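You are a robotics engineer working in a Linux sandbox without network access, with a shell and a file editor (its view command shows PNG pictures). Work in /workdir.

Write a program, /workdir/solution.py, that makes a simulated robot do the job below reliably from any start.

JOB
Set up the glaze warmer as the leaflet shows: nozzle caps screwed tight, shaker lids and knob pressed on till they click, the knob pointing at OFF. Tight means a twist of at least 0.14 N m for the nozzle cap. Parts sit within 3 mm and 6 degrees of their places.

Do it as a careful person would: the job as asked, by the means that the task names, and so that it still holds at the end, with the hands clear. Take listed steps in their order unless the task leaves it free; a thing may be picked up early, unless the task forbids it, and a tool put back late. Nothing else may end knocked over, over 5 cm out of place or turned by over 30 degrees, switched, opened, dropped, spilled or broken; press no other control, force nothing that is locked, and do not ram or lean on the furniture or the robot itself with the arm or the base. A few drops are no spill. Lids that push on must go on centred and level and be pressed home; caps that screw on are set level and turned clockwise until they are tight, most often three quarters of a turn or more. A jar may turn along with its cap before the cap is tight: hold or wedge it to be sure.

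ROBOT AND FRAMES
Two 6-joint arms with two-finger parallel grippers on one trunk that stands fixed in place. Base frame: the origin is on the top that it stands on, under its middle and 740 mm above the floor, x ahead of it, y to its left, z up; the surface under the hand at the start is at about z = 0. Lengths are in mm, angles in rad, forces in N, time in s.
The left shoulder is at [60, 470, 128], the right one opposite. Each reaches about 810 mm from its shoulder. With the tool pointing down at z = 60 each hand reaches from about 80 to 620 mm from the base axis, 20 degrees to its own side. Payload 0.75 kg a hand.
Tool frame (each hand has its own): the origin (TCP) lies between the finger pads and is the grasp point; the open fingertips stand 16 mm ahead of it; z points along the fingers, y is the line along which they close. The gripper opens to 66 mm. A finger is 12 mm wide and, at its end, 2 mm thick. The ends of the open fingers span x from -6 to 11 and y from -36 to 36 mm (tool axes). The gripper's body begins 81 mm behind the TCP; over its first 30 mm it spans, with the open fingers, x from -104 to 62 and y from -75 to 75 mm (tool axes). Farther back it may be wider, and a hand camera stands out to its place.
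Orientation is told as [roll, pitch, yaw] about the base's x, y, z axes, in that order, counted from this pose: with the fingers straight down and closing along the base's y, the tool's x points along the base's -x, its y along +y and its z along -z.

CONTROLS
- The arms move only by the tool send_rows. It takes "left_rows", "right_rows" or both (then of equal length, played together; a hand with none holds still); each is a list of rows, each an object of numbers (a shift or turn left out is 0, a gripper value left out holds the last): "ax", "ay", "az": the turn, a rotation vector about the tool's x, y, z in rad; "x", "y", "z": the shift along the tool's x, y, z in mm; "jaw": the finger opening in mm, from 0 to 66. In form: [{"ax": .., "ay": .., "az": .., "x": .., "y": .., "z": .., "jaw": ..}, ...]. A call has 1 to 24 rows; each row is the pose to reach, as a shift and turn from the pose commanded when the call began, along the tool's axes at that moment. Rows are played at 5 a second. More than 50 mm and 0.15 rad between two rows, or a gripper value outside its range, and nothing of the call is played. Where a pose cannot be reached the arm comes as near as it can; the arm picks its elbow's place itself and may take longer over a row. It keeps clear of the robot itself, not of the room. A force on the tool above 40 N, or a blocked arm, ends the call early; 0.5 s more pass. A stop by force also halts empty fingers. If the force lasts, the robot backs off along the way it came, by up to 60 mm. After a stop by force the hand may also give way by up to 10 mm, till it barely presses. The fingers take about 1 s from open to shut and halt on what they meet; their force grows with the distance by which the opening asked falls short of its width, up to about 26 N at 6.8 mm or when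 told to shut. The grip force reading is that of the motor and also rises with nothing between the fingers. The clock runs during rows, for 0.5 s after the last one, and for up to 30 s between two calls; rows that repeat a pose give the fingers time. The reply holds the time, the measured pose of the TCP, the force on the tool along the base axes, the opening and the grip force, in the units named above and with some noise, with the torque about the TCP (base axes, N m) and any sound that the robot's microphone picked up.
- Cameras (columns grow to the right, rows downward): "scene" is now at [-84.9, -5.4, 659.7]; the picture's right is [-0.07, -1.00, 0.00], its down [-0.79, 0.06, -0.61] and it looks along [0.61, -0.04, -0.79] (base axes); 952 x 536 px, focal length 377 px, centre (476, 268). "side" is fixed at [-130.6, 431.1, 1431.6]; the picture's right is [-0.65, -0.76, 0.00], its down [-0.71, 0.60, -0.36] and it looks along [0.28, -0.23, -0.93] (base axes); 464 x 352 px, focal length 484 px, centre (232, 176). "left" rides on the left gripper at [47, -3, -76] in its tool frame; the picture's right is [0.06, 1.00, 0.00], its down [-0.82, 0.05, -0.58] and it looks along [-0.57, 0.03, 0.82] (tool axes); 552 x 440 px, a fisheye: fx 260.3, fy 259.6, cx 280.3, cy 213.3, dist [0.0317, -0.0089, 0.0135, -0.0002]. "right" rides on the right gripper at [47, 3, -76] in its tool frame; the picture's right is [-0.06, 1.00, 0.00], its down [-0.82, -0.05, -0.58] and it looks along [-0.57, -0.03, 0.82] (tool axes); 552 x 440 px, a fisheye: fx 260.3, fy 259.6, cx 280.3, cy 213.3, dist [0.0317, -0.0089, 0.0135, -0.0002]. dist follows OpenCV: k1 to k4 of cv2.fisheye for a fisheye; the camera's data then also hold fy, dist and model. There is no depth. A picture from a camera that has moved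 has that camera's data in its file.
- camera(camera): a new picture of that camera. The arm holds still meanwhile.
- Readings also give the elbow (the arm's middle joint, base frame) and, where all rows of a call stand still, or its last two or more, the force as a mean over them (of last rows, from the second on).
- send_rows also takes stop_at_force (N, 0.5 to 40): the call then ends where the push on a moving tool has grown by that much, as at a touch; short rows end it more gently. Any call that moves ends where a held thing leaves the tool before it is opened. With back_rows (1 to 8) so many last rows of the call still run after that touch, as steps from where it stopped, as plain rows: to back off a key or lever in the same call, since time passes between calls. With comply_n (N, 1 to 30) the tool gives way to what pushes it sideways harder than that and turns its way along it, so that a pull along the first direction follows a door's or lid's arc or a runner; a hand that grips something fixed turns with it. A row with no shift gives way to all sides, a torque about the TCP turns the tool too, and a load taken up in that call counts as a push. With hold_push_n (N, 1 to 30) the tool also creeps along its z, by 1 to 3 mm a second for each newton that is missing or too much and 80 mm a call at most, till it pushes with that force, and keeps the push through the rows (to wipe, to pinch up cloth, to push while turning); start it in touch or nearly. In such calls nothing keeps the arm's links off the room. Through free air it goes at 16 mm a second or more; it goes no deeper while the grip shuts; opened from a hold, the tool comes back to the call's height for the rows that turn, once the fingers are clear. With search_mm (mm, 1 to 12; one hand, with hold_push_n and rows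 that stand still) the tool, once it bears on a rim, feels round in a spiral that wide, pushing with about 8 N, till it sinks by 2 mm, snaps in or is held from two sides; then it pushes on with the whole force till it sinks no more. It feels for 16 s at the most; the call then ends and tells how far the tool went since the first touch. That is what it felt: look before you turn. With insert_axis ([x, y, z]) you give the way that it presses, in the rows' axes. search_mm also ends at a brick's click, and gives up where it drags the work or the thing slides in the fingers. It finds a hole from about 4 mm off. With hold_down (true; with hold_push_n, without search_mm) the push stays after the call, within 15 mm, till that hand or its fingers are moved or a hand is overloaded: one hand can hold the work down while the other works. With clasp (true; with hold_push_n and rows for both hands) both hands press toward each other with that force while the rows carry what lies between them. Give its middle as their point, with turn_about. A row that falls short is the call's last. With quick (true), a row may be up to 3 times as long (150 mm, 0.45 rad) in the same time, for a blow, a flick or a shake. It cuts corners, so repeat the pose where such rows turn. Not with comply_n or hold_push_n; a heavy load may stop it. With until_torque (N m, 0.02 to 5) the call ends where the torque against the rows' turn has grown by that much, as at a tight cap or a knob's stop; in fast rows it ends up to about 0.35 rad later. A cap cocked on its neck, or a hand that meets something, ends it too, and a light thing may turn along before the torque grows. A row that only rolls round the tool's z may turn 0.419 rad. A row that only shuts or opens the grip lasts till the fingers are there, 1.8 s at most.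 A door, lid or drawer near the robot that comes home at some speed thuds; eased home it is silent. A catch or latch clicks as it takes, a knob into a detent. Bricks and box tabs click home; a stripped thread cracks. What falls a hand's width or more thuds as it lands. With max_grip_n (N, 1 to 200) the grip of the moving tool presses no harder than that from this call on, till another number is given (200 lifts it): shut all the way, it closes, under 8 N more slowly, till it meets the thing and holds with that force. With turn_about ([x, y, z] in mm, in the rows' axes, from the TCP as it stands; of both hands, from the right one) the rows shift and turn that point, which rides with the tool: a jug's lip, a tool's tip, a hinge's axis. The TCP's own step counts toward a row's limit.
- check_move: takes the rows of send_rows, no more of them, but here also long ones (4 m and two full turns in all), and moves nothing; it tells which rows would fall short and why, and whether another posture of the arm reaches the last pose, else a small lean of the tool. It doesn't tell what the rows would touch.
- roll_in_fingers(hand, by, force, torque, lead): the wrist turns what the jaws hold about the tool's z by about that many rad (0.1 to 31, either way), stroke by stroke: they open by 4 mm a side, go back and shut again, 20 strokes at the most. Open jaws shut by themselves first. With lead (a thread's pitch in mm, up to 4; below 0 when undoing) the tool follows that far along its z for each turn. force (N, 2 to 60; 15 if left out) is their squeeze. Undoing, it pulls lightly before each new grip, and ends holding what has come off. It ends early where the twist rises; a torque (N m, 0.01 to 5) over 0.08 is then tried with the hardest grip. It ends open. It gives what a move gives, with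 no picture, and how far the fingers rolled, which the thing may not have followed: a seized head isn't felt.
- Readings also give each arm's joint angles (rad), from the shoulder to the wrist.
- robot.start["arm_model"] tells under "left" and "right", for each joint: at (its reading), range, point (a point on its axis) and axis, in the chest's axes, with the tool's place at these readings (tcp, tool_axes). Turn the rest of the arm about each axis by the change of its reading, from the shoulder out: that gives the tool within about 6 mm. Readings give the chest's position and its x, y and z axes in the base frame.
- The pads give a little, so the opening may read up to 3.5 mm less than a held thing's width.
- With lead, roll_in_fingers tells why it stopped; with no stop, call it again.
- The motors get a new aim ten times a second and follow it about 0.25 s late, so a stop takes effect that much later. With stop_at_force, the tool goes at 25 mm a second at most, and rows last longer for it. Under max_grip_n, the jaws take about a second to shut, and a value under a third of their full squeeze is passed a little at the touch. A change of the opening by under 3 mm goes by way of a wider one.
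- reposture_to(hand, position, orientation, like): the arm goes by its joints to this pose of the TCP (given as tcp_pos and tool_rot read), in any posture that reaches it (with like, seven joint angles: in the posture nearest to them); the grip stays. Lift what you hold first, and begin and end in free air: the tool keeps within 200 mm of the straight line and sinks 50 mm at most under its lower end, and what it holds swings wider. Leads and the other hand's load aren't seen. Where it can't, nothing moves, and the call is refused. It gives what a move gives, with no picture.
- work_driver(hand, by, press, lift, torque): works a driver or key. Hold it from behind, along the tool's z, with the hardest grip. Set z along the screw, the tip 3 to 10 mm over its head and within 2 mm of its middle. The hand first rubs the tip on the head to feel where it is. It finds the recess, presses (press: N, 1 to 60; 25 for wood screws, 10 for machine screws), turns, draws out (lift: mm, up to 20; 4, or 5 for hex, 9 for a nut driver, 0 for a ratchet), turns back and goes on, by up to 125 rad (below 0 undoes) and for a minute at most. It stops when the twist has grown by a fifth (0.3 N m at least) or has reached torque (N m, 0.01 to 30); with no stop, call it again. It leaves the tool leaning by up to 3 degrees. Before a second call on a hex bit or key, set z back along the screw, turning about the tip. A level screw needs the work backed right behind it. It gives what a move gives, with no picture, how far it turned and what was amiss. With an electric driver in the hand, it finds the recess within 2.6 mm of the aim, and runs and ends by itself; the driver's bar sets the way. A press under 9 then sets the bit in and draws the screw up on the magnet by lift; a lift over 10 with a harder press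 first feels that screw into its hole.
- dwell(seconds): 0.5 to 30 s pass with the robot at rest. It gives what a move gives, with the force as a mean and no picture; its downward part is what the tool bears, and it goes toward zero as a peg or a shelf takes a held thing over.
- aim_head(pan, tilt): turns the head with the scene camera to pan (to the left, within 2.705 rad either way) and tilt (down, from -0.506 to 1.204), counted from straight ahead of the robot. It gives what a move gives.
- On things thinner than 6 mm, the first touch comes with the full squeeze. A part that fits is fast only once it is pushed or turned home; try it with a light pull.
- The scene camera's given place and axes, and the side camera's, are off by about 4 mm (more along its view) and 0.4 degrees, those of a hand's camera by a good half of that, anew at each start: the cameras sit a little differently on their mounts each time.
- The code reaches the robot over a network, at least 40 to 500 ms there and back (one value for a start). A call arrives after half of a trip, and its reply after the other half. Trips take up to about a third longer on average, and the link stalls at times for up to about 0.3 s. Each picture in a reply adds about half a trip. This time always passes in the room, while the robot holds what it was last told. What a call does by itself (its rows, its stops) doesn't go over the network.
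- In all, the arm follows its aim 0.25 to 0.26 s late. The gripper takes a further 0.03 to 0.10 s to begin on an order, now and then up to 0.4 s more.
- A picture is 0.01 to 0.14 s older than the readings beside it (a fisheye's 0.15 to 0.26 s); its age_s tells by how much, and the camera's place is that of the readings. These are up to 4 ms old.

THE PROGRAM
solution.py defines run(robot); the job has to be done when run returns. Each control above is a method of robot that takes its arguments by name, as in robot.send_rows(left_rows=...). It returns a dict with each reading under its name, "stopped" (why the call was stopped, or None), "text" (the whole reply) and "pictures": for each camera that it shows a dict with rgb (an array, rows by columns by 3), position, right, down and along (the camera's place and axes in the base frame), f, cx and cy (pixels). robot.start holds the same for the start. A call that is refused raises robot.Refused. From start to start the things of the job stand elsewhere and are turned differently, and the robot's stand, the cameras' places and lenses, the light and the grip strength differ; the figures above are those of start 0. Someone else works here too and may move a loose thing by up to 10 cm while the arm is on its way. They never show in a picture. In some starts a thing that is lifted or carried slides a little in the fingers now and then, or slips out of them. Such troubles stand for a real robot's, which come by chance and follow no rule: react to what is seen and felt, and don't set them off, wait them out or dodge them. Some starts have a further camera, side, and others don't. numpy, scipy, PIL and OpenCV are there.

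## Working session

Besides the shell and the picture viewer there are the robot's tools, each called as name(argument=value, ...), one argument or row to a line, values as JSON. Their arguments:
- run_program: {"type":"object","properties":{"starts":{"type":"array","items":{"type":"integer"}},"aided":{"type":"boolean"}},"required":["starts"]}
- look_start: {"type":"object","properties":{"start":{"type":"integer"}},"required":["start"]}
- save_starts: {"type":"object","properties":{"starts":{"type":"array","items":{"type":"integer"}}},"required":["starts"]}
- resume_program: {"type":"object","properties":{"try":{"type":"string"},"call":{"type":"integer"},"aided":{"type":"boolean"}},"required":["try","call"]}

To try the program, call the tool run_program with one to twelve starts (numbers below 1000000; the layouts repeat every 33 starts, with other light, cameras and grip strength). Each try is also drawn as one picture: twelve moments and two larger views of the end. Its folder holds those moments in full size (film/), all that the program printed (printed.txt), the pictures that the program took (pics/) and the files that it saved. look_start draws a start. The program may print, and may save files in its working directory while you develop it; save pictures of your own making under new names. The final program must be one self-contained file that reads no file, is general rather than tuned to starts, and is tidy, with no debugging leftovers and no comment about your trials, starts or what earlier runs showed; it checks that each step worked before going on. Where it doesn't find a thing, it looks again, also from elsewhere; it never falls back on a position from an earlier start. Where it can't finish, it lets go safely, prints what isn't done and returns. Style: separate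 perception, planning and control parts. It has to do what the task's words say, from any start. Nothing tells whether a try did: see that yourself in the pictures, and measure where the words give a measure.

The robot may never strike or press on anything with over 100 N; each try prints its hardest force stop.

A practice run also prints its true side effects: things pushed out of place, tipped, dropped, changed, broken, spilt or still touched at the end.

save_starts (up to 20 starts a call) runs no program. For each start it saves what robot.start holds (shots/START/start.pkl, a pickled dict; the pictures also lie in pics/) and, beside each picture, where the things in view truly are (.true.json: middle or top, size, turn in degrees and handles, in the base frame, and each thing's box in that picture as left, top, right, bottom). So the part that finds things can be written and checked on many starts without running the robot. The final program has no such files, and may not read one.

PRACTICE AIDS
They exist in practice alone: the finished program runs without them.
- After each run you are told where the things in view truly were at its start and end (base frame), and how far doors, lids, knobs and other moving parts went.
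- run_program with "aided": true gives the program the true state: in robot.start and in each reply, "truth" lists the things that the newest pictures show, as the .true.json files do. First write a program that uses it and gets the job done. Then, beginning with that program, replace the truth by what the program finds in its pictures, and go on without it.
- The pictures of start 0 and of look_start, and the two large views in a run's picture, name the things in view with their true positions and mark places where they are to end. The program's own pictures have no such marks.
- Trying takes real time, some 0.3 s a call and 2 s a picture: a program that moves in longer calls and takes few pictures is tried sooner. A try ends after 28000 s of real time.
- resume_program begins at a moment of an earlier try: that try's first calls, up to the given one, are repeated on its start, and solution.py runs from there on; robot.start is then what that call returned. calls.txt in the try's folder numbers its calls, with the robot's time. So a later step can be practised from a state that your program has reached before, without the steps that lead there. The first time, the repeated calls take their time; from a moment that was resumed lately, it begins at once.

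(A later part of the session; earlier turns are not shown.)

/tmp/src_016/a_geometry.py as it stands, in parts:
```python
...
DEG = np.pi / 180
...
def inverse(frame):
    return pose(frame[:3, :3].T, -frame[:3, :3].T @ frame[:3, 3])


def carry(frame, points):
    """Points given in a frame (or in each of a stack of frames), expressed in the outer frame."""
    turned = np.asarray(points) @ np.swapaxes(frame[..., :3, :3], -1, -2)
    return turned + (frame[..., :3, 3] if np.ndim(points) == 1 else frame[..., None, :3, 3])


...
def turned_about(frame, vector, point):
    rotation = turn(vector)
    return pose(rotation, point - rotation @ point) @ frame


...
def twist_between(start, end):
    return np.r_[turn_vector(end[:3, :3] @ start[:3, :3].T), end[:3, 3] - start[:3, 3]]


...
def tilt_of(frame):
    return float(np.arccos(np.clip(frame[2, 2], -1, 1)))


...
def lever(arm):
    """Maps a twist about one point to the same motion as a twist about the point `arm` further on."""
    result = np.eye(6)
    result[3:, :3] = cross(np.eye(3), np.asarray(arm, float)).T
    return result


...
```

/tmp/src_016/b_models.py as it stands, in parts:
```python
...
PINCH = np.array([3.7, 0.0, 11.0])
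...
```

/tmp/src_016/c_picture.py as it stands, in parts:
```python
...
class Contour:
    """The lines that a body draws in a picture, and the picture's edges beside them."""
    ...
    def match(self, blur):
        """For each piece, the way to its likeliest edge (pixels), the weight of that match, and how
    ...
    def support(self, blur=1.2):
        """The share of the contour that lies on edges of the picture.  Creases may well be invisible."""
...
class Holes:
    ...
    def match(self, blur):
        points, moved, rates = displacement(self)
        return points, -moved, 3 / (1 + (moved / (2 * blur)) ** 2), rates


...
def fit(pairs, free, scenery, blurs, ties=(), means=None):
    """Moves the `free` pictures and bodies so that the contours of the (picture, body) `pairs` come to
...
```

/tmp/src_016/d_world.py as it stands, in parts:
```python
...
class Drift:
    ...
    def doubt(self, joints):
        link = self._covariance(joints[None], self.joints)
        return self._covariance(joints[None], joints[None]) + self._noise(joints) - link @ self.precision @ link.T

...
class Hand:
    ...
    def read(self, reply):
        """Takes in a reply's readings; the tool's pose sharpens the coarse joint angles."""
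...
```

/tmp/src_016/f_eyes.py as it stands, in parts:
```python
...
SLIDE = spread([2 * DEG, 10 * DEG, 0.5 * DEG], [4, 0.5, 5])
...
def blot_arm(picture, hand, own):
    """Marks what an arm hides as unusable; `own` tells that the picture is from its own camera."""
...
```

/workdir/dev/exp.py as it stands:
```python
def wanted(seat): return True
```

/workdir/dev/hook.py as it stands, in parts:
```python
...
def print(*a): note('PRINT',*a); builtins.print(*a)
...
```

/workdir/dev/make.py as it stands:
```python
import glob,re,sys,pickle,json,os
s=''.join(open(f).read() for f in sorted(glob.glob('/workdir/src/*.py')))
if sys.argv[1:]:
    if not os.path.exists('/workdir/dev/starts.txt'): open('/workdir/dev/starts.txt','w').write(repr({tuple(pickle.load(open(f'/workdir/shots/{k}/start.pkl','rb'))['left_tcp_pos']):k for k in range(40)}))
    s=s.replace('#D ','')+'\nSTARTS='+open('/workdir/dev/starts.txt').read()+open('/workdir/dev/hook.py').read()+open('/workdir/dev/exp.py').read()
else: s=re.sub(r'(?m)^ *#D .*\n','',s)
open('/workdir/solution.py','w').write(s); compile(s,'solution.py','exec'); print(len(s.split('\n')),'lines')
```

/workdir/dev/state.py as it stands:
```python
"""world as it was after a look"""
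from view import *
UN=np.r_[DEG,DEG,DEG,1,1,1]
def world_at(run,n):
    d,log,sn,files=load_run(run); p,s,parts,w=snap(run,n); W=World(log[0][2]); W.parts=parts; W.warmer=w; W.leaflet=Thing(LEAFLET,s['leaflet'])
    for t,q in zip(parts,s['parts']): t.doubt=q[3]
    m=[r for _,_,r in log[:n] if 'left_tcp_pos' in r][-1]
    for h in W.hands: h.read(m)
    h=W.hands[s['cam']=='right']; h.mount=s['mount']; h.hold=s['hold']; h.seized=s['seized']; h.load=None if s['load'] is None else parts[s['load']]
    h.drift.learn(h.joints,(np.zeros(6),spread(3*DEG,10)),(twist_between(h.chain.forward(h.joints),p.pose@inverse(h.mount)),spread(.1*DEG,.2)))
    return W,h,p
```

```bash
cd /workdir && for f in runs/01[2-6]_*/notes.txt; do grep -E "^[0-9]+ [0-9]+  (press|PECK)" $f | grep -B1 -A3 -E "press 10 (0|False)" | sed "s|^|$(basename $(dirname $f)) |" | cut -c1-110; done
```

```text
013_start44 495 997  PECK lid of the yellow shaker 0 -7.1 -6.0
013_start44 496 1000  press 10 0 -2.3 [-2.0, -1.7, 11.5]
013_start44 497 1001  press 16 1 -4.0 [0.0, 7.0, 17.9]
013_start44 515 1037  PECK lid of the blue shaker 0 -6.2 -4.2
013_start44 516 1040  press 10 1 -1.4 [-0.4, 5.7, 17.2]
013_start60 482 870  PECK heat knob 1 -3.2 -2.9
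013_start60 483 872  press 10 0 -0.0 [9.0, 14.3, 11.8]
013_start60 484 874  press 16 1 -1.6 [12.3, 16.9, 16.3]
014_start73 686 1293  PECK lid of the blue shaker 2 -4.0 -3.3
014_start73 687 1296  press 10 0 -2.0 [4.6, 15.3, 16.8]
014_start73 688 1298  press 16 0 -16.0 [0.5, 3.5, 10.9]
014_start73 689 1299  press 22 0 -17.9 [3.5, 9.2, 18.4]
014_start73 690 1300  press 28 0 -22.9 [4.3, 12.0, 21.8]
014_start84 605 1108  PECK heat knob 2 -7.1 -6.9
014_start84 606 1110  press 10 0 0.3 [5.5, 8.1, 22.0]
014_start84 607 1111  press 16 0 0.3 [7.7, 9.5, 28.5]
014_start84 608 1112  press 22 0 0.3 [8.5, 8.6, 34.2]
014_start84 609 1113  press 28 0 0.3 [5.8, 4.3, 34.5]
014_start84 617 1123  PECK heat knob 0 -6.2 -6.0
014_start84 618 1125  press 10 0 0.2 [8.2, 9.9, 20.5]
014_start84 619 1126  press 16 0 0.1 [4.1, 5.4, 22.6]
014_start84 620 1127  press 22 0 0.1 [2.4, 1.6, 25.6]
014_start84 621 1128  press 28 0 0.1 [6.7, 12.4, 36.9]
016_start57 614 1116  PECK lid of the red shaker 0 -8.8 -3.4
016_start57 615 1118  press 10 False 0.8 [6.5, 16.8, 18.6]
016_start57 616 1119  press 16 False -2.7 [5.2, 14.1, 20.2]
016_start57 617 1120  press 22 False -13.7 [3.4, 10.2, 18.9]
016_start57 618 1121  press 28 False -14.1 [5.7, 19.9, 28.1]
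016_start57 644 1175  PECK lid of the red shaker 0 -7.0 -7.0
016_start57 645 1176  press 10 False -10.8 [2.4, -2.2, 5.0]
016_start57 646 1177  press 16 False -18.1 [0.2, -3.0, 4.7]
016_start57 647 1178  press 22 False -25.1 [0.3, -3.2, 4.4]
016_start57 648 1179  press 28 False -31.1 [1.2, -2.9, 4.4]
016_start57 658 1197  PECK lid of the red shaker 0 -7.4 -7.2
016_start57 659 1198  press 10 False -11.4 [0.0, 0.7, 2.5]
016_start57 660 1199  press 16 False -17.2 [2.1, -3.9, 6.0]
016_start57 661 1200  press 22 False -24.5 [-1.7, 2.2, 2.4]
016_start57 662 1201  press 28 False -29.6 [1.6, -3.0, 5.3]
016_start57 --
016_start57 921 1588  PECK lid of the red shaker 1 -3.4 -3.0
016_start57 922 1590  press 10 False 1.7 [6.9, -10.3, 24.5]
016_start57 923 1591  press 16 False 1.4 [6.8, -8.5, 30.6]
016_start57 924 1592  press 22 False -0.4 [8.6, -9.2, 35.1]
016_start57 925 1593  press 28 False -0.9 [8.1, -3.7, 36.3]
016_start57 --
016_start57 1369 2170  PECK lid of the yellow shaker 6 -8.8 -8.5
016_start57 1370 2172  press 10 False -5.3 [0.9, -6.8, 15.3]
016_start57 1371 2173  press 16 False -11.2 [3.5, -5.6, 20.0]
016_start57 1372 2174  press 22 False -11.5 [4.4, -9.1, 27.3]
016_start57 1373 2175  press 28 False -11.6 [6.4, -9.3, 36.5]
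016_start57 --
016_start57 1975 2959  PECK lid of the blue shaker 0 -8.8 -7.7
016_start57 1976 2960  press 10 False -5.2 [-5.7, 12.1, 4.7]
016_start57 1977 2961  press 16 False -5.6 [-1.1, -3.0, 16.9]
016_start57 1978 2962  press 22 False -7.6 [3.1, -11.7, 23.9]
016_start57 1979 2963  press 28 False -8.8 [1.6, -11.7, 29.8]
```

```bash
cd /workdir && cat > /tmp/k4.py <<'E'
import sys,re,glob; sys.path.insert(0,'dev')
from state import *
np.set_printoptions(precision=1,suppress=True,linewidth=220)
cases=[]
for f in sorted(glob.glob('runs/01[56]_*/notes.txt')):
    run=f.split('/')[1].replace('start',''); L=open(f).read().split('\n'); tot=0
    for i,l in enumerate(L):
        m=re.match(r'(\d+) \d+    load (\S+) \[.*?\] (\S+) \[(.*?)\]',l)
        if m:
            tot+=1
            firm,slid=float(m[2]),float(m[3])
            if firm<0.68 and slid<0.8 and not max(firm,slid)<0.6:
                pic=next((x for x in L[i:i+9] if '    pic ' in x),'')
                cases.append((run,int(m[1]),firm,slid,m[4],pic.split('pic')[1]))
print(len(cases))
import collections
print(collections.Counter(' '.join(c[5].split()[1:3]) for c in cases))
import pickle; pickle.dump(cases,open('/tmp/cases.pkl','wb'))
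E
OMP_NUM_THREADS=1 python3 /tmp/k4.py
```

```text
271
Counter({'nozzle cap': 200, 'shaker lid': 51, 'thermometer true': 5, 'blue shaker': 4, 'strawberry bottle': 4, 'well plate': 2, 'chocolate bottle': 2, 'pandan bottle': 2, 'red shaker': 1})
```

```bash
cd /workdir && cat > /tmp/k5.py <<'E'
import sys,re,glob,numpy as np
R={'knob':[],'lid':[]}
for f in sorted(glob.glob('runs/01[2-6]_*/notes.txt')):
    L=open(f).read().split('\n')
    for i,l in enumerate(L):
        if '  press 10' in l:
            pic=next(x for x in L[i::-1] if '    pic ' in x)
            if 'tilt' not in pic: continue
            t=re.findall(r'tilt (\S+)',pic)
            R['knob' if 'knob' in pic else 'lid'].append((float(t[1]),float(t[0]),l.split()[4],l.split()[5],f.split('/')[1],l.split()[0]))
for k,v in R.items():
    print(k,len(v)); 
    for x in sorted(v)[-12:]: print('  ',x)
E
python3 /tmp/k5.py; awk '$1>=680 && $1<=689' runs/014_start73/notes.txt | grep -v " mv " | cut -c1-200;  awk '$1>=492 && $1<=498' runs/013_start44/notes.txt | grep -v " mv " | cut -c1-200
```

```text
knob 52
   (0.7, 1.0, '1', '-0.1', '014_start94', '505')
   (0.7, 1.0, '1', '0.4', '013_start47', '557')
   (0.7, 1.0, 'True', '-0.5', '016_start39', '650')
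   (0.7, 2.0, 'True', '0.6', '015_start21', '742')
   (0.8, 1.0, '1', '-0.2', '014_start84', '656')
   (0.8, 1.0, '1', '-0.7', '014_start77', '492')
   (0.8, 1.0, 'True', '-0.3', '015_start24', '816')
   (0.8, 1.0, 'True', '0.4', '015_start32', '701')
   (1.0, 1.0, '1', '-0.5', '013_start51', '531')
   (1.0, 1.0, 'True', '-0.0', '016_start37', '670')
   (1.0, 2.0, 'True', '-0.3', '015_start20', '722')
   (1.2, 2.0, '1', '0.5', '013_start49', '518')
lid 142
   (2.7, 2.0, '1', '-1.4', '013_start44', '516')
   (2.7, 3.0, 'True', '-0.3', '016_start37', '593')
   (3.5, 5.0, '1', '-0.1', '013_start47', '509')
   (3.7, 5.0, 'True', '-0.3', '016_start38', '621')
   (4.1, 4.0, '1', '-0.4', '013_start61', '486')
   (4.1, 4.0, '1', '0.2', '014_start84', '503')
   (4.1, 4.0, 'True', '1.3', '016_start33', '621')
   (4.3, 6.0, '1', '-0.1', '013_start61', '449')
   (4.5, 4.0, '1', '-0.2', '013_start36', '527')
   (5.1, 5.0, 'True', '-0.8', '015_start32', '635')
   (5.5, 5.0, '1', '-0.5', '013_start50', '459')
   (7.2, 19.0, 'False', '0.8', '016_start57', '615')
680 1285    load 0.77 [ 0.7  6.4  0.2  0.4 -0.1 -0.4] 0.77 [ 0.6  6.8  0.2  0.6 -0.1 -0.6]
680 1285    look r [ 0.0  0.2 -0.0  0.9  0.1  0.5] sd [0.0 0.0 0.0 0.1 0.1 0.1] warm0.85 blue0.55 shaknan ther0.89 pand0.90 yellnan well0.78 stranan 
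680 1285    pic 205 shaker lid true [-49.0 -15.0 112.0] tilt 1 yaw 95.0 est-true [-0.7 -0.7 -0.2] tilt 0.6
680 1285  PECK lid of the blue shaker 1 -2.8 -2.4
681 1287   steer [ 0.5 -0.1 -1.5 -2.8  0.7 -3.7]
683 1289    load 0.80 [ 1.1  6.7  0.8  0.5 -0.0 -0.6] 0.81 [ 1.2  7.1  1.1  0.7 -0.0 -0.8]
683 1289    look r [-0.1 -0.0 -0.1 -0.5 -0.2  0.2] sd [0.0 0.0 0.0 0.1 0.1 0.1] warm0.82 blue0.65 ther0.79 yell0.81 pand0.92 well0.81 stranan shaknan 
683 1289    pic 206 shaker lid true [-52.0 -14.0 119.0] tilt 1 yaw 94.0 est-true [-1.1 -1.2  0.8] tilt 0.7
683 1289   steer [ 0.7  0.0  0.7  2.2 -0.9  1.1]
684 1292   steer [ 0.0 -0.1 -0.1 -0.2 -0.4  0.2]
684 1292   aimed [ 0.0 -0.1 -0.1 -0.2 -0.4  0.2]
686 1293    load 0.60 [-4.0  2.5  0.2  0.2  0.2 -1.0] 0.76 [ 0.6  8.2  0.3  0.8 -0.0 -0.8]
686 1293    look r [ 0.1 -0.0  0.1  0.0 -0.1 -0.3] sd [0.0 0.0 0.0 0.1 0.1 0.1] warm0.81 blue0.58 ther0.89 pand0.94 yellnan well0.83 stranan shaknan 
686 1293    pic 207 shaker lid true [-50.0 -14.0 112.0] tilt 2 yaw 95.0 est-true [-1.2 -0.4 -0.0] tilt 1.0
686 1293  PECK lid of the blue shaker 2 -4.0 -3.3
687 1296  press 10 0 -2.0 [4.6, 15.3, 16.8]
688 1298  press 16 0 -16.0 [0.5, 3.5, 10.9]
689 1299  press 22 0 -17.9 [3.5, 9.2, 18.4]
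492 993   steer [-0.1  0.1  0.1  0.5  0.3  1.1]
493 995   aimed [-0.1 -0.2  0.2 -1.3  0.7  0.5]
495 997    load 0.75 [-0.3  2.0 -0.3  0.3  0.0 -1.6] 0.75 [-0.3  2.5 -0.3  0.5  0.0 -1.9]
495 997    look r [-0.0 -0.0 -0.0 -0.1  0.1 -0.1] sd [0.0 0.0 0.0 0.1 0.1 0.1] warm0.85 yellnan blue0.83 shak0.82 well0.75 stra0.94 pand0.63 red 0.81 
495 997    pic 145 shaker lid true [-53.0  40.0 105.0] tilt 1 yaw -92.0 est-true [-0.2 -1.5  1.0] tilt 1.5
495 997  PECK lid of the yellow shaker 0 -7.1 -6.0
496 1000  press 10 0 -2.3 [-2.0, -1.7, 11.5]
497 1001 TEXT send_rows heard: snap
497 1001  press 16 1 -4.0 [0.0, 7.0, 17.9]
```

```bash
cd /workdir && python3 dev/make.py dev >/dev/null; cat dev/lib.py | head -20; cat > /tmp/k6.py <<'E'
import sys,pickle; sys.path.insert(0,'dev')
from state import *
np.set_printoptions(precision=1,suppress=True,linewidth=220)
cases=[c for c in pickle.load(open('/tmp/cases.pkl','rb')) if not (c[0]=='016_57' and c[1]>620)]
caps=[c for c in cases if 'cap' in c[5]]
cases=[c for c in cases if 'cap' not in c[5]]+caps[::5]
for run,n,firm,slid,tw,pic in cases:
    W,h,p=world_at(run,n); p.pose=h.tool@h.mount
    for a in W.hands: blot_arm(p,a,own=a is h)
    tool,load,scenery=h.tool,h.load,W.scenery(); axes=block_diag(tool[:3,:3],tool[:3,:3])
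    def doubt_at(point,doubt):
        arm=lever(point-carry(tool,PINCH))@axes; return arm@doubt@arm.T
    def fitted(start,doubt,blurs):
        load.pose,load.doubt=start,doubt_at(start[:3,3],doubt); fit([(p,load)],[load],scenery,blurs); return Contour(p,load,scenery).support(),inverse(tool)@load.pose
    expected=tool@h.seized
    wide=[fitted(turned_about(expected,a*DEG*tool[:3,1],carry(tool,PINCH)),SLIDE/2,(7,4,2.5,1.5,1)) for a in (-30,-15,15,30)]
    s,hold=max(wide,key=lambda r:r[0])
    print(run,n,firm,slid,'wide %.2f'%s,twist_between(h.seized,hold)/UN,'tilt %.0f'%(tilt_of(tool@hold)/DEG),'|',pic[:70],'<<<' if s>max(slid,firm)+0.03 else '',flush=True)
E
OMP_NUM_THREADS=1 timeout 550 python3 /tmp/k6.py | cut -c1-190
```

```text
import pickle,time,glob,sys
sys.path.insert(0,'/workdir/dev')
from mont import mont
for _f in sorted(glob.glob('/workdir/src/*.py')): exec(compile(open(_f).read(),_f,'exec'))
np.set_printoptions(precision=2,suppress=True,linewidth=200)
def tool_pose(r,h):
    a=r[h+'_tool_rot']; return pose(turn(Z*a[2])@turn(Y*a[1])@turn(X*a[0])@DOWN,r[h+'_tcp_pos'])
def draw(pic,bodies,s=2,col=(255,0,255)):
    im=cv2.resize(pic.rgb[...,::-1],None,fx=s,fy=s,interpolation=cv2.INTER_CUBIC)
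    for b in bodies:
        c=Contour(pic,b,bodies,2000)
        if len(c):
            for u in c.trace()[0]: cv2.circle(im,tuple(np.rint((u+.5)*s*16-8).astype(int)),8,col,-1,cv2.LINE_AA,4)
    cs,_=cv2.findContours(cv2.resize(pic.valid.astype('u1'),im.shape[1::-1],interpolation=0),cv2.RETR_LIST,cv2.CHAIN_APPROX_NONE); cv2.drawContours(im,cs,-1,(255,128,0),1)
    return im
NAMES={'water insert':INSERT,'well plate':PLATE,'dial thermometer':THERMOMETER,'nozzle cap':CAP,'shaker lid':LID,'heat knob':KNOB,**{k.name.replace(' ',' glaze '):k for k in BOTTLES},**{k.name.replace(' ',' sugar '):k for k in SHAKERS}}
def versus(part,truth):
    c=[t for t in truth if NAMES.get(t['name']) is part.kind]
    if not c: return None
    t=min(c,key=lambda t:length(part.centre-t['centre']))
015_19 148 0.67 0.73 wide 0.68 [ -0.8 -24.2   0.1 -22.4   0.7  -4.5] tilt 24 |  33 blue shaker true [-122.0 -111.0  107.0] tilt 6 yaw 179.0 est-true  
015_19 150 0.66 0.7 wide 0.71 [ -0.4 -15.9   0.1 -16.2   0.2  -0.9] tilt 15 |  34 blue shaker true [-116.0 -107.0   94.0] tilt 4 yaw 180.0 est-true  
015_19 156 0.67 0.7 wide 0.68 [ -0.6 -14.6   0.2 -15.    0.3  -0.5] tilt 14 |  35 blue shaker true [-116.0 -107.0   82.0] tilt 5 yaw 179.0 est-true  
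015_19 158 0.66 0.69 wide 0.65 [ -0.5 -13.8   0.2 -14.4   0.4  -0.2] tilt 13 |  36 blue shaker true [-116.0 -108.0   76.0] tilt 4 yaw 179.0 est-true  
015_20 106 0.67 0.67 wide 0.68 [-1.   0.  -0.1 -0.2  0.7  0.6] tilt 0 |  35 thermometer true [ 41.0 -85.0  87.0] tilt 0 yaw 37.0 est-true [ 3. 
015_20 621 0.59 0.67 wide 0.59 [ 0.1  0.1  0.  -0.4  0.  -1.1] tilt 1 |  168 shaker lid true [-197.0  -81.0   24.0] tilt 0 yaw -92.0 est-true  
015_20 666 0.26 0.71 wide 0.72 [ 0.7 -0.   0.2 -0.  -0.1  0. ] tilt 2 |  182 shaker lid true [-55.0  38.0 128.0] tilt 2 yaw 156.0 est-true [ 1 
015_20 683 0.66 0.67 wide 0.68 [ 0.2  0.1 -0.5 -0.7 -0.  -0.9] tilt 1 |  188 shaker lid true [-53.0 -20.0 137.0] tilt 1 yaw -61.0 est-true [ 0 
015_20 685 0.67 0.67 wide 0.67 [ 0.2 -0.2  0.3 -0.9 -0.  -0.6] tilt 0 |  189 shaker lid true [-53.0 -21.0 117.0] tilt 1 yaw -61.0 est-true [ 1 
015_21 721 0.67 0.68 wide 0.68 [-0.8 -1.1  1.5  0.   0.1 -1. ] tilt 1 |  208 shaker lid true [-55.0 -21.0 106.0] tilt 1 yaw -80.0 est-true [ 1 
015_22 82 0.63 0.79 wide 0.80 [ 0.2  0.2  0.3  0.2  0.4 -0.4] tilt 77 |  28 thermometer true [   1.0 -523.0   28.0] tilt 74 yaw 90.0 est-true  
015_22 687 0.65 0.64 wide 0.65 [ 0.3  0.2  0.1 -0.3 -0.1  0.4] tilt 0 |  181 shaker lid true [-54.0  98.0 106.0] tilt 0 yaw -57.0 est-true [0. 
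015_24 744 0.64 0.65 wide 0.64 [ 1.5 -0.1  0.7  0.8 -0.2 -0.9] tilt 2 |  200 shaker lid true [-55.0 -23.0 139.0] tilt 2 yaw 12.0 est-true [-0. 
015_24 746 0.64 0.63 wide 0.64 [ 1.8 -0.5 -0.6  0.6 -0.3 -0.8] tilt 1 |  201 shaker lid true [-54.0 -22.0 119.0] tilt 1 yaw 12.0 est-true [-0. 
015_24 757 0.67 0.67 wide 0.66 [-0.4 -3.2 -2.   0.6 -0.  -2.1] tilt 1 |  203 shaker lid true [-53.0 -23.0 118.0] tilt 2 yaw 12.0 est-true [-0. 
015_25 729 0.64 0.65 wide 0.66 [ 0.4  0.8 -1.7 -0.1 -0.2 -0.9] tilt 1 |  209 shaker lid true [-55.0 -20.0 119.0] tilt 1 yaw -161.0 est-true [  
015_30 84 0.44 0.78 wide 0.78 [-0.6  0.1 -0.1  0.1  0.4 -0.1] tilt 2 |  29 thermometer true [ 45.0 -89.0 149.0] tilt 3 yaw 65.0 est-true [-0. 
015_32 95 0.61 0.78 wide 0.78 [ 2.3 -0.  -0.5 -0.1 -0.3 -0.6] tilt 2 |  30 well plate true [41.0  2.0 98.0] tilt 1 yaw -90.0 est-true [-0.0   
015_32 100 0.51 0.68 wide 0.68 [ 3.5  0.1 -0.6 -0.1 -0.4 -1. ] tilt 1 |  32 well plate true [41.0  0.0 97.0] tilt 0 yaw -90.0 est-true [-0.3   
015_32 791 0.66 0.72 wide 0.67 [ 1.1  9.3  0.2 -9.3  0.4  2.9] tilt 87 |  226 thermometer true [ -50.0 -311.0   39.0] tilt 77 yaw -143.0 est-tr 
015_40 108 0.67 0.79 wide 0.62 [  0.5 -15.4  -0.1  -6.   -0.6   7.9] tilt 6 |  35 thermometer true [ 43.0 -88.0  87.0] tilt 0 yaw 97.0 est-true [-2. 
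015_43 122 0.64 0.77 wide 0.63 [-2.1  5.9  0.2  9.6  3.6 -4. ] tilt 7 |  42 chocolate bottle true [ 42.0  79.0 154.0] tilt 1 yaw 2.0 est-true  
016_33 657 0.67 0.67 wide 0.67 [ 0.2  0.8 -0.3  0.1 -0.1 -0.6] tilt 0 |  178 shaker lid true [-55.0 -21.0 116.0] tilt 1 yaw -151.0 est-true [- 
016_34 129 0.66 0.66 wide 0.50 [ 1.2 15.9 -0.2 21.  -0.6 13.9] tilt 16 |  43 strawberry bottle true [ 43.0  17.0 172.0] tilt 1 yaw 0.0 est-true 
016_38 600 0.65 0.65 wide 0.65 [-0.2  0.2 -0.1 -0.1  0.  -0.6] tilt 1 |  166 shaker lid true [-197.0  -81.0   29.0] tilt 0 yaw 26.0 est-true [ 
016_42 605 0.67 0.69 wide 0.67 [ 0.2  0.5  0.2 -0.1  0.  -0.6] tilt 1 |  176 shaker lid true [-54.0 -23.0 118.0] tilt 0 yaw 156.0 est-true [0. 
016_48 122 0.6 0.5 wide 0.52 [ 1.7  5.1  0.1  6.  -2.8  3.8] tilt 5 |  42 strawberry bottle true [ 44.0  17.0 173.0] tilt 1 yaw 90.0 est-tru 
016_48 124 0.62 0.69 wide 0.51 [ 2.6 13.   0.4 17.9 -4.   8.9] tilt 15 |  43 strawberry bottle true [ 43.0  14.0 155.0] tilt 2 yaw 90.0 est-tru 
016_48 129 0.64 0.51 wide 0.50 [ 2.5 13.3  0.8 18.4 -3.8  8.9] tilt 13 |  44 strawberry bottle true [ 43.0  15.0 141.0] tilt 0 yaw 90.0 est-tru 
016_48 548 0.64 0.64 wide 0.65 [ 0.4  0.7 -1.1  0.1 -0.2 -1.2] tilt 1 |  157 shaker lid true [-53.0  39.0 139.0] tilt 0 yaw -51.0 est-true [-0 
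016_48 567 0.6 0.62 wide 0.62 [ 0.5 -0.1  1.  -0.2 -0.1 -0.9] tilt 1 |  163 shaker lid true [-53.0 -21.0 137.0] tilt 1 yaw -138.0 est-true [  
016_48 569 0.62 0.61 wide 0.61 [-0.2  0.2  1.8 -0.1  0.1 -1.1] tilt 0 |  164 shaker lid true [-53.0 -22.0 118.0] tilt 1 yaw -137.0 est-true [- 
016_57 614 0.56 0.71 wide 0.86 [ 0.4 10.7  0.1  0.9  0.  -3.6] tilt 18 |  169 shaker lid true [-51.0 106.0 108.0] tilt 19 yaw -62.0 est-true [  <<<
016_57 619 0.38 0.76 wide 0.76 [-0.9  0.2 -0.1 -1.4  0.5  9.8] tilt 14 |  170 shaker lid true [-53.0 102.0 108.0] tilt 18 yaw -62.0 est-true [  
016_58 128 0.47 0.68 wide 0.59 [-11.5   5.1  -0.1   8.   15.1  -6.9] tilt 2 |  44 chocolate bottle true [ 41.0  76.0 150.0] tilt 1 yaw -90.0 est-tru 
016_58 544 0.35 0.78 wide 0.88 [ 1.2 -2.8 -0.2 -3.3 -1.1  2.2] tilt 1 |  155 red shaker true [-53.0  99.0  90.0] tilt 1 yaw -110.0 est-true [- <<<
016_65 186 0.64 0.75 wide 0.76 [-0.2 -0.   0.2 -0.1  0.2  0. ] tilt 1 |  55 pandan bottle true [ 41.0 -45.0 145.0] tilt 1 yaw 0.0 est-true [-0 
016_65 197 0.67 0.69 wide 0.69 [ 0.6  1.   0.4  1.5 -1.  -0.9] tilt 2 |  58 pandan bottle true [ 42.0 -44.0  99.0] tilt 0 yaw -1.0 est-true [  
016_65 676 0.65 0.65 wide 0.66 [-1.3 -3.6  2.6 -0.2  0.1 -0.8] tilt 1 |  173 shaker lid true [-52.0  37.0 121.0] tilt 1 yaw -65.0 est-true [-1 
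016_65 684 0.65 0.67 wide 0.67 [-1.5 -3.5  1.5 -0.1  0.1 -1. ] tilt 0 |  175 shaker lid true [-51.0  37.0 120.0] tilt 1 yaw -65.0 est-true [-1 
015_12 265 0.66 0.66 wide 0.66 [ 0.1 -0.3  0.1 -0.3  0.1 -0.1] tilt 0 |  78 nozzle cap true [ 42.0  75.0 168.0] tilt 0 yaw -111.0 est-true [-0 
015_12 473 0.67 0.67 wide 0.49 [ -7.1   9.2  -0.8   6.8   2.4 -10.9] tilt 12 |  125 nozzle cap true [ 44.0 -47.0 169.0] tilt 1 yaw 57.0 est-true [-1. 
015_13 289 0.67 0.68 wide 0.67 [-0.3 -0.2  0.   0.8  0.2 -1.2] tilt 0 |  89 nozzle cap true [ 42.0  76.0 171.0] tilt 0 yaw 94.0 est-true [ 0.4 
015_13 327 0.61 0.62 wide 0.63 [ 0.4  1.5  0.1  0.5 -0.1 -3.3] tilt 1 |  96 nozzle cap true [ 43.0  77.0 167.0] tilt 0 yaw 48.0 est-true [-0.6 
015_13 422 0.61 0.6 wide 0.60 [0.6 0.1 0.1 0.2 0.  0.1] tilt 1 |  119 nozzle cap true [ 43.0  15.0 169.0] tilt 0 yaw -75.0 est-true [-0 
015_13 510 0.65 0.66 wide 0.57 [-0.3 -4.4 -0.   0.2  0.2 -2.4] tilt 4 |  140 nozzle cap true [ 40.0 -44.0 170.0] tilt 1 yaw 104.0 est-true [-0 
015_13 570 0.62 0.62 wide 0.62 [ 0.3 -0.4  0.1 -0.2  0.1 -1.2] tilt 1 |  152 nozzle cap true [ 42.0 -44.0 166.0] tilt 0 yaw -77.0 est-true [-1 
015_20 442 0.6 0.6 wide 0.50 [ -0.3 -16.7   0.   -4.9   0.    0.2] tilt 17 |  122 nozzle cap true [ 39.0 -45.0 184.0] tilt 1 yaw 48.0 est-true [ 2. 
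015_20 492 0.66 0.68 wide 0.68 [-0.2 -0.4  0.   0.6  0.1  2.2] tilt 0 |  133 nozzle cap true [ 40.0 -44.0 169.0] tilt 0 yaw 85.0 est-true [ 1. 
015_21 352 0.63 0.63 wide 0.62 [ 0.1 -0.  -0.  -0.2  0.1 -0.4] tilt 0 |  106 nozzle cap true [ 42.0  17.0 171.0] tilt 0 yaw 0.0 est-true [ 1.1 
015_22 301 0.67 0.67 wide 0.67 [ 0.8  0.4  0.1  0.  -0.1  0.6] tilt 0 |  90 nozzle cap true [ 43.0  76.0 169.0] tilt 0 yaw 88.0 est-true [-0.6 
015_22 432 0.66 0.66 wide 0.65 [ 0.7  1.6  0.1  0.1 -0.1  0.1] tilt 1 |  118 nozzle cap true [ 43.0  15.0 166.0] tilt 0 yaw 121.0 est-true [-0 
015_22 538 0.61 0.62 wide 0.54 [ 0.9 -4.8 -0.1 -0.4 -0.2 -0.7] tilt 5 |  142 nozzle cap true [ 43.0 -46.0 166.0] tilt 0 yaw -78.0 est-true [-0 
015_24 346 0.67 0.67 wide 0.69 [-2.  -6.   0.2 -2.8  0.7  2.5] tilt 6 |  97 nozzle cap true [ 42.0  76.0 166.0] tilt 0 yaw -169.0 est-true [-0 
015_24 513 0.64 0.64 wide 0.64 [ 0.3 -0.5 -0.  -0.1 -0.1 -1.4] tilt 0 |  139 nozzle cap true [ 41.0 -45.0 171.0] tilt 0 yaw -97.0 est-true [-0 
015_25 312 0.66 0.67 wide 0.67 [ 0.2  0.1  0.   0.7  0.1 -0.2] tilt 0 |  95 nozzle cap true [ 43.0  77.0 169.0] tilt 0 yaw -145.0 est-true [-0 
015_25 519 0.66 0.66 wide 0.67 [ 0.5  0.1  0.1  0.6 -0.1 -0.5] tilt 0 |  146 nozzle cap true [ 41.0 -44.0 169.0] tilt 0 yaw -18.0 est-true [ 1 
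015_30 457 0.67 0.67 wide 0.66 [ 0.   0.2 -0.   0.1 -0.   0.4] tilt 1 |  120 nozzle cap true [ 42.0 -46.0 168.0] tilt 0 yaw 78.0 est-true [-0. 
015_40 380 0.64 0.74 wide 0.74 [-0.1  0.   0.   0.  -0.  -0. ] tilt 2 |  107 nozzle cap true [ 43.0  17.0 202.0] tilt 1 yaw -49.0 est-true [0. 
015_40 505 0.66 0.66 wide 0.66 [ 0.3 -0.2 -0.  -0.2  0.1  0.2] tilt 0 |  137 nozzle cap true [ 43.0 -44.0 171.0] tilt 0 yaw -21.0 est-true [-0 
015_43 207 0.67 0.67 wide 0.67 [-0.2 -0.1  0.   0.1  0.   0.2] tilt 0 |  68 nozzle cap true [ 44.0  76.0 171.0] tilt 0 yaw -119.0 est-true [-0 
015_43 355 0.63 0.63 wide 0.63 [ 0.2 -0.4 -0.1  0.2 -0.1 -0.4] tilt 0 |  101 nozzle cap true [ 42.0  14.0 167.0] tilt 0 yaw 67.0 est-true [-1. 
015_43 456 0.61 0.61 wide 0.61 [ 0.1  0.9  0.   0.7 -0.1 -1.2] tilt 1 |  125 nozzle cap true [ 42.0 -46.0 167.0] tilt 0 yaw 70.0 est-true [ 0. 
016_19 460 0.62 0.62 wide 0.62 [-0.2  0.3 -0.   0.6 -0.  -0. ] tilt 0 |  127 nozzle cap true [ 41.0 -46.0 167.0] tilt 0 yaw 140.0 est-true [0. 
016_37 331 0.67 0.66 wide 0.66 [-0.1  0.  -0.   0.6  0.2 -2.3] tilt 0 |  93 nozzle cap true [ 43.0  13.0 170.0] tilt 0 yaw 78.0 est-true [-0.7 
016_37 421 0.62 0.62 wide 0.62 [ 1.   0.4 -0.1  0.8 -0.  -0.1] tilt 1 |  115 nozzle cap true [ 41.0 -47.0 172.0] tilt 0 yaw -158.0 est-true [- 
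016_37 482 0.61 0.61 wide 0.61 [ 0.3 -0.1  0.  -0.1  0.  -0.6] tilt 0 |  127 nozzle cap true [ 43.0 -46.0 166.0] tilt 0 yaw -79.0 est-true [-0 
016_38 438 0.64 0.64 wide 0.64 [ 0.6 -0.3 -0.1  0.  -0.   0.5] tilt 0 |  121 nozzle cap true [ 42.0 -46.0 169.0] tilt 0 yaw 131.0 est-true [-0 
016_39 245 0.62 0.64 wide 0.62 [ 0.6  0.4  0.1  0.3 -0.  -2.1] tilt 0 |  78 nozzle cap true [ 43.0  75.0 169.0] tilt 0 yaw 35.0 est-true [-0.6 
016_39 294 0.66 0.66 wide 0.66 [ 0.5  0.2  0.1 -0.4  0.  -1.3] tilt 1 |  88 nozzle cap true [ 43.0  73.0 165.0] tilt 0 yaw -4.0 est-true [-0.9 
016_39 371 0.64 0.65 wide 0.64 [ 0.1  1.2  0.  -0.1  0.  -2.2] tilt 0 |  107 nozzle cap true [ 43.0  14.0 166.0] tilt 0 yaw 12.0 est-true [-1. 
016_39 459 0.67 0.67 wide 0.67 [-0.1  0.4 -0.   0.2  0.   0.6] tilt 1 |  129 nozzle cap true [ 42.0 -47.0 168.0] tilt 0 yaw -16.0 est-true [-0 
016_41 301 0.66 0.66 wide 0.66 [ 0.4  0.1 -0.1 -0.3  0.  -0.1] tilt 0 |  91 nozzle cap true [ 41.0  15.0 172.0] tilt 0 yaw -59.0 est-true [-0. 
016_41 387 0.67 0.67 wide 0.67 [ 0.1 -0.3 -0.  -0.2 -0.1 -1.2] tilt 0 |  110 nozzle cap true [ 44.0 -45.0 186.0] tilt 0 yaw -148.0 est-true [- 
016_42 431 0.66 0.66 wide 0.66 [-0.6 -0.4  0.1  1.7  0.1 -0.3] tilt 0 |  124 nozzle cap true [ 41.0 -45.0 167.0] tilt 0 yaw 47.0 est-true [-0. 
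016_48 334 0.62 0.62 wide 0.62 [ 0.3  0.4 -0.   0.6 -0.1 -1.2] tilt 0 |  96 nozzle cap true [ 42.0  15.0 167.0] tilt 0 yaw -109.0 est-true [ 0 
016_48 374 0.63 0.63 wide 0.63 [ 0.1  0.1  0.  -1.3 -0.1 -0. ] tilt 0 |  107 nozzle cap true [ 43.0 -46.0 183.0] tilt 0 yaw -95.0 est-true [-0 
016_48 437 0.61 0.61 wide 0.61 [-0.1  0.2 -0.   0.5 -0.1 -1.5] tilt 1 |  121 nozzle cap true [ 43.0 -44.0 166.0] tilt 0 yaw 43.0 est-true [ 0. 
016_58 452 0.65 0.66 wide 0.66 [ 0.6 -1.7 -0.1  0.4 -0.3 -1.7] tilt 1 |  134 nozzle cap true [ 40.0 -45.0 171.0] tilt 0 yaw 169.0 est-true [0. 
016_65 333 0.63 0.64 wide 0.64 [ 0.1 -6.2  0.  -2.7 -0.2  1.8] tilt 6 |  90 nozzle cap true [ 44.0  13.0 201.0] tilt 0 yaw -109.0 est-true [-1 
```

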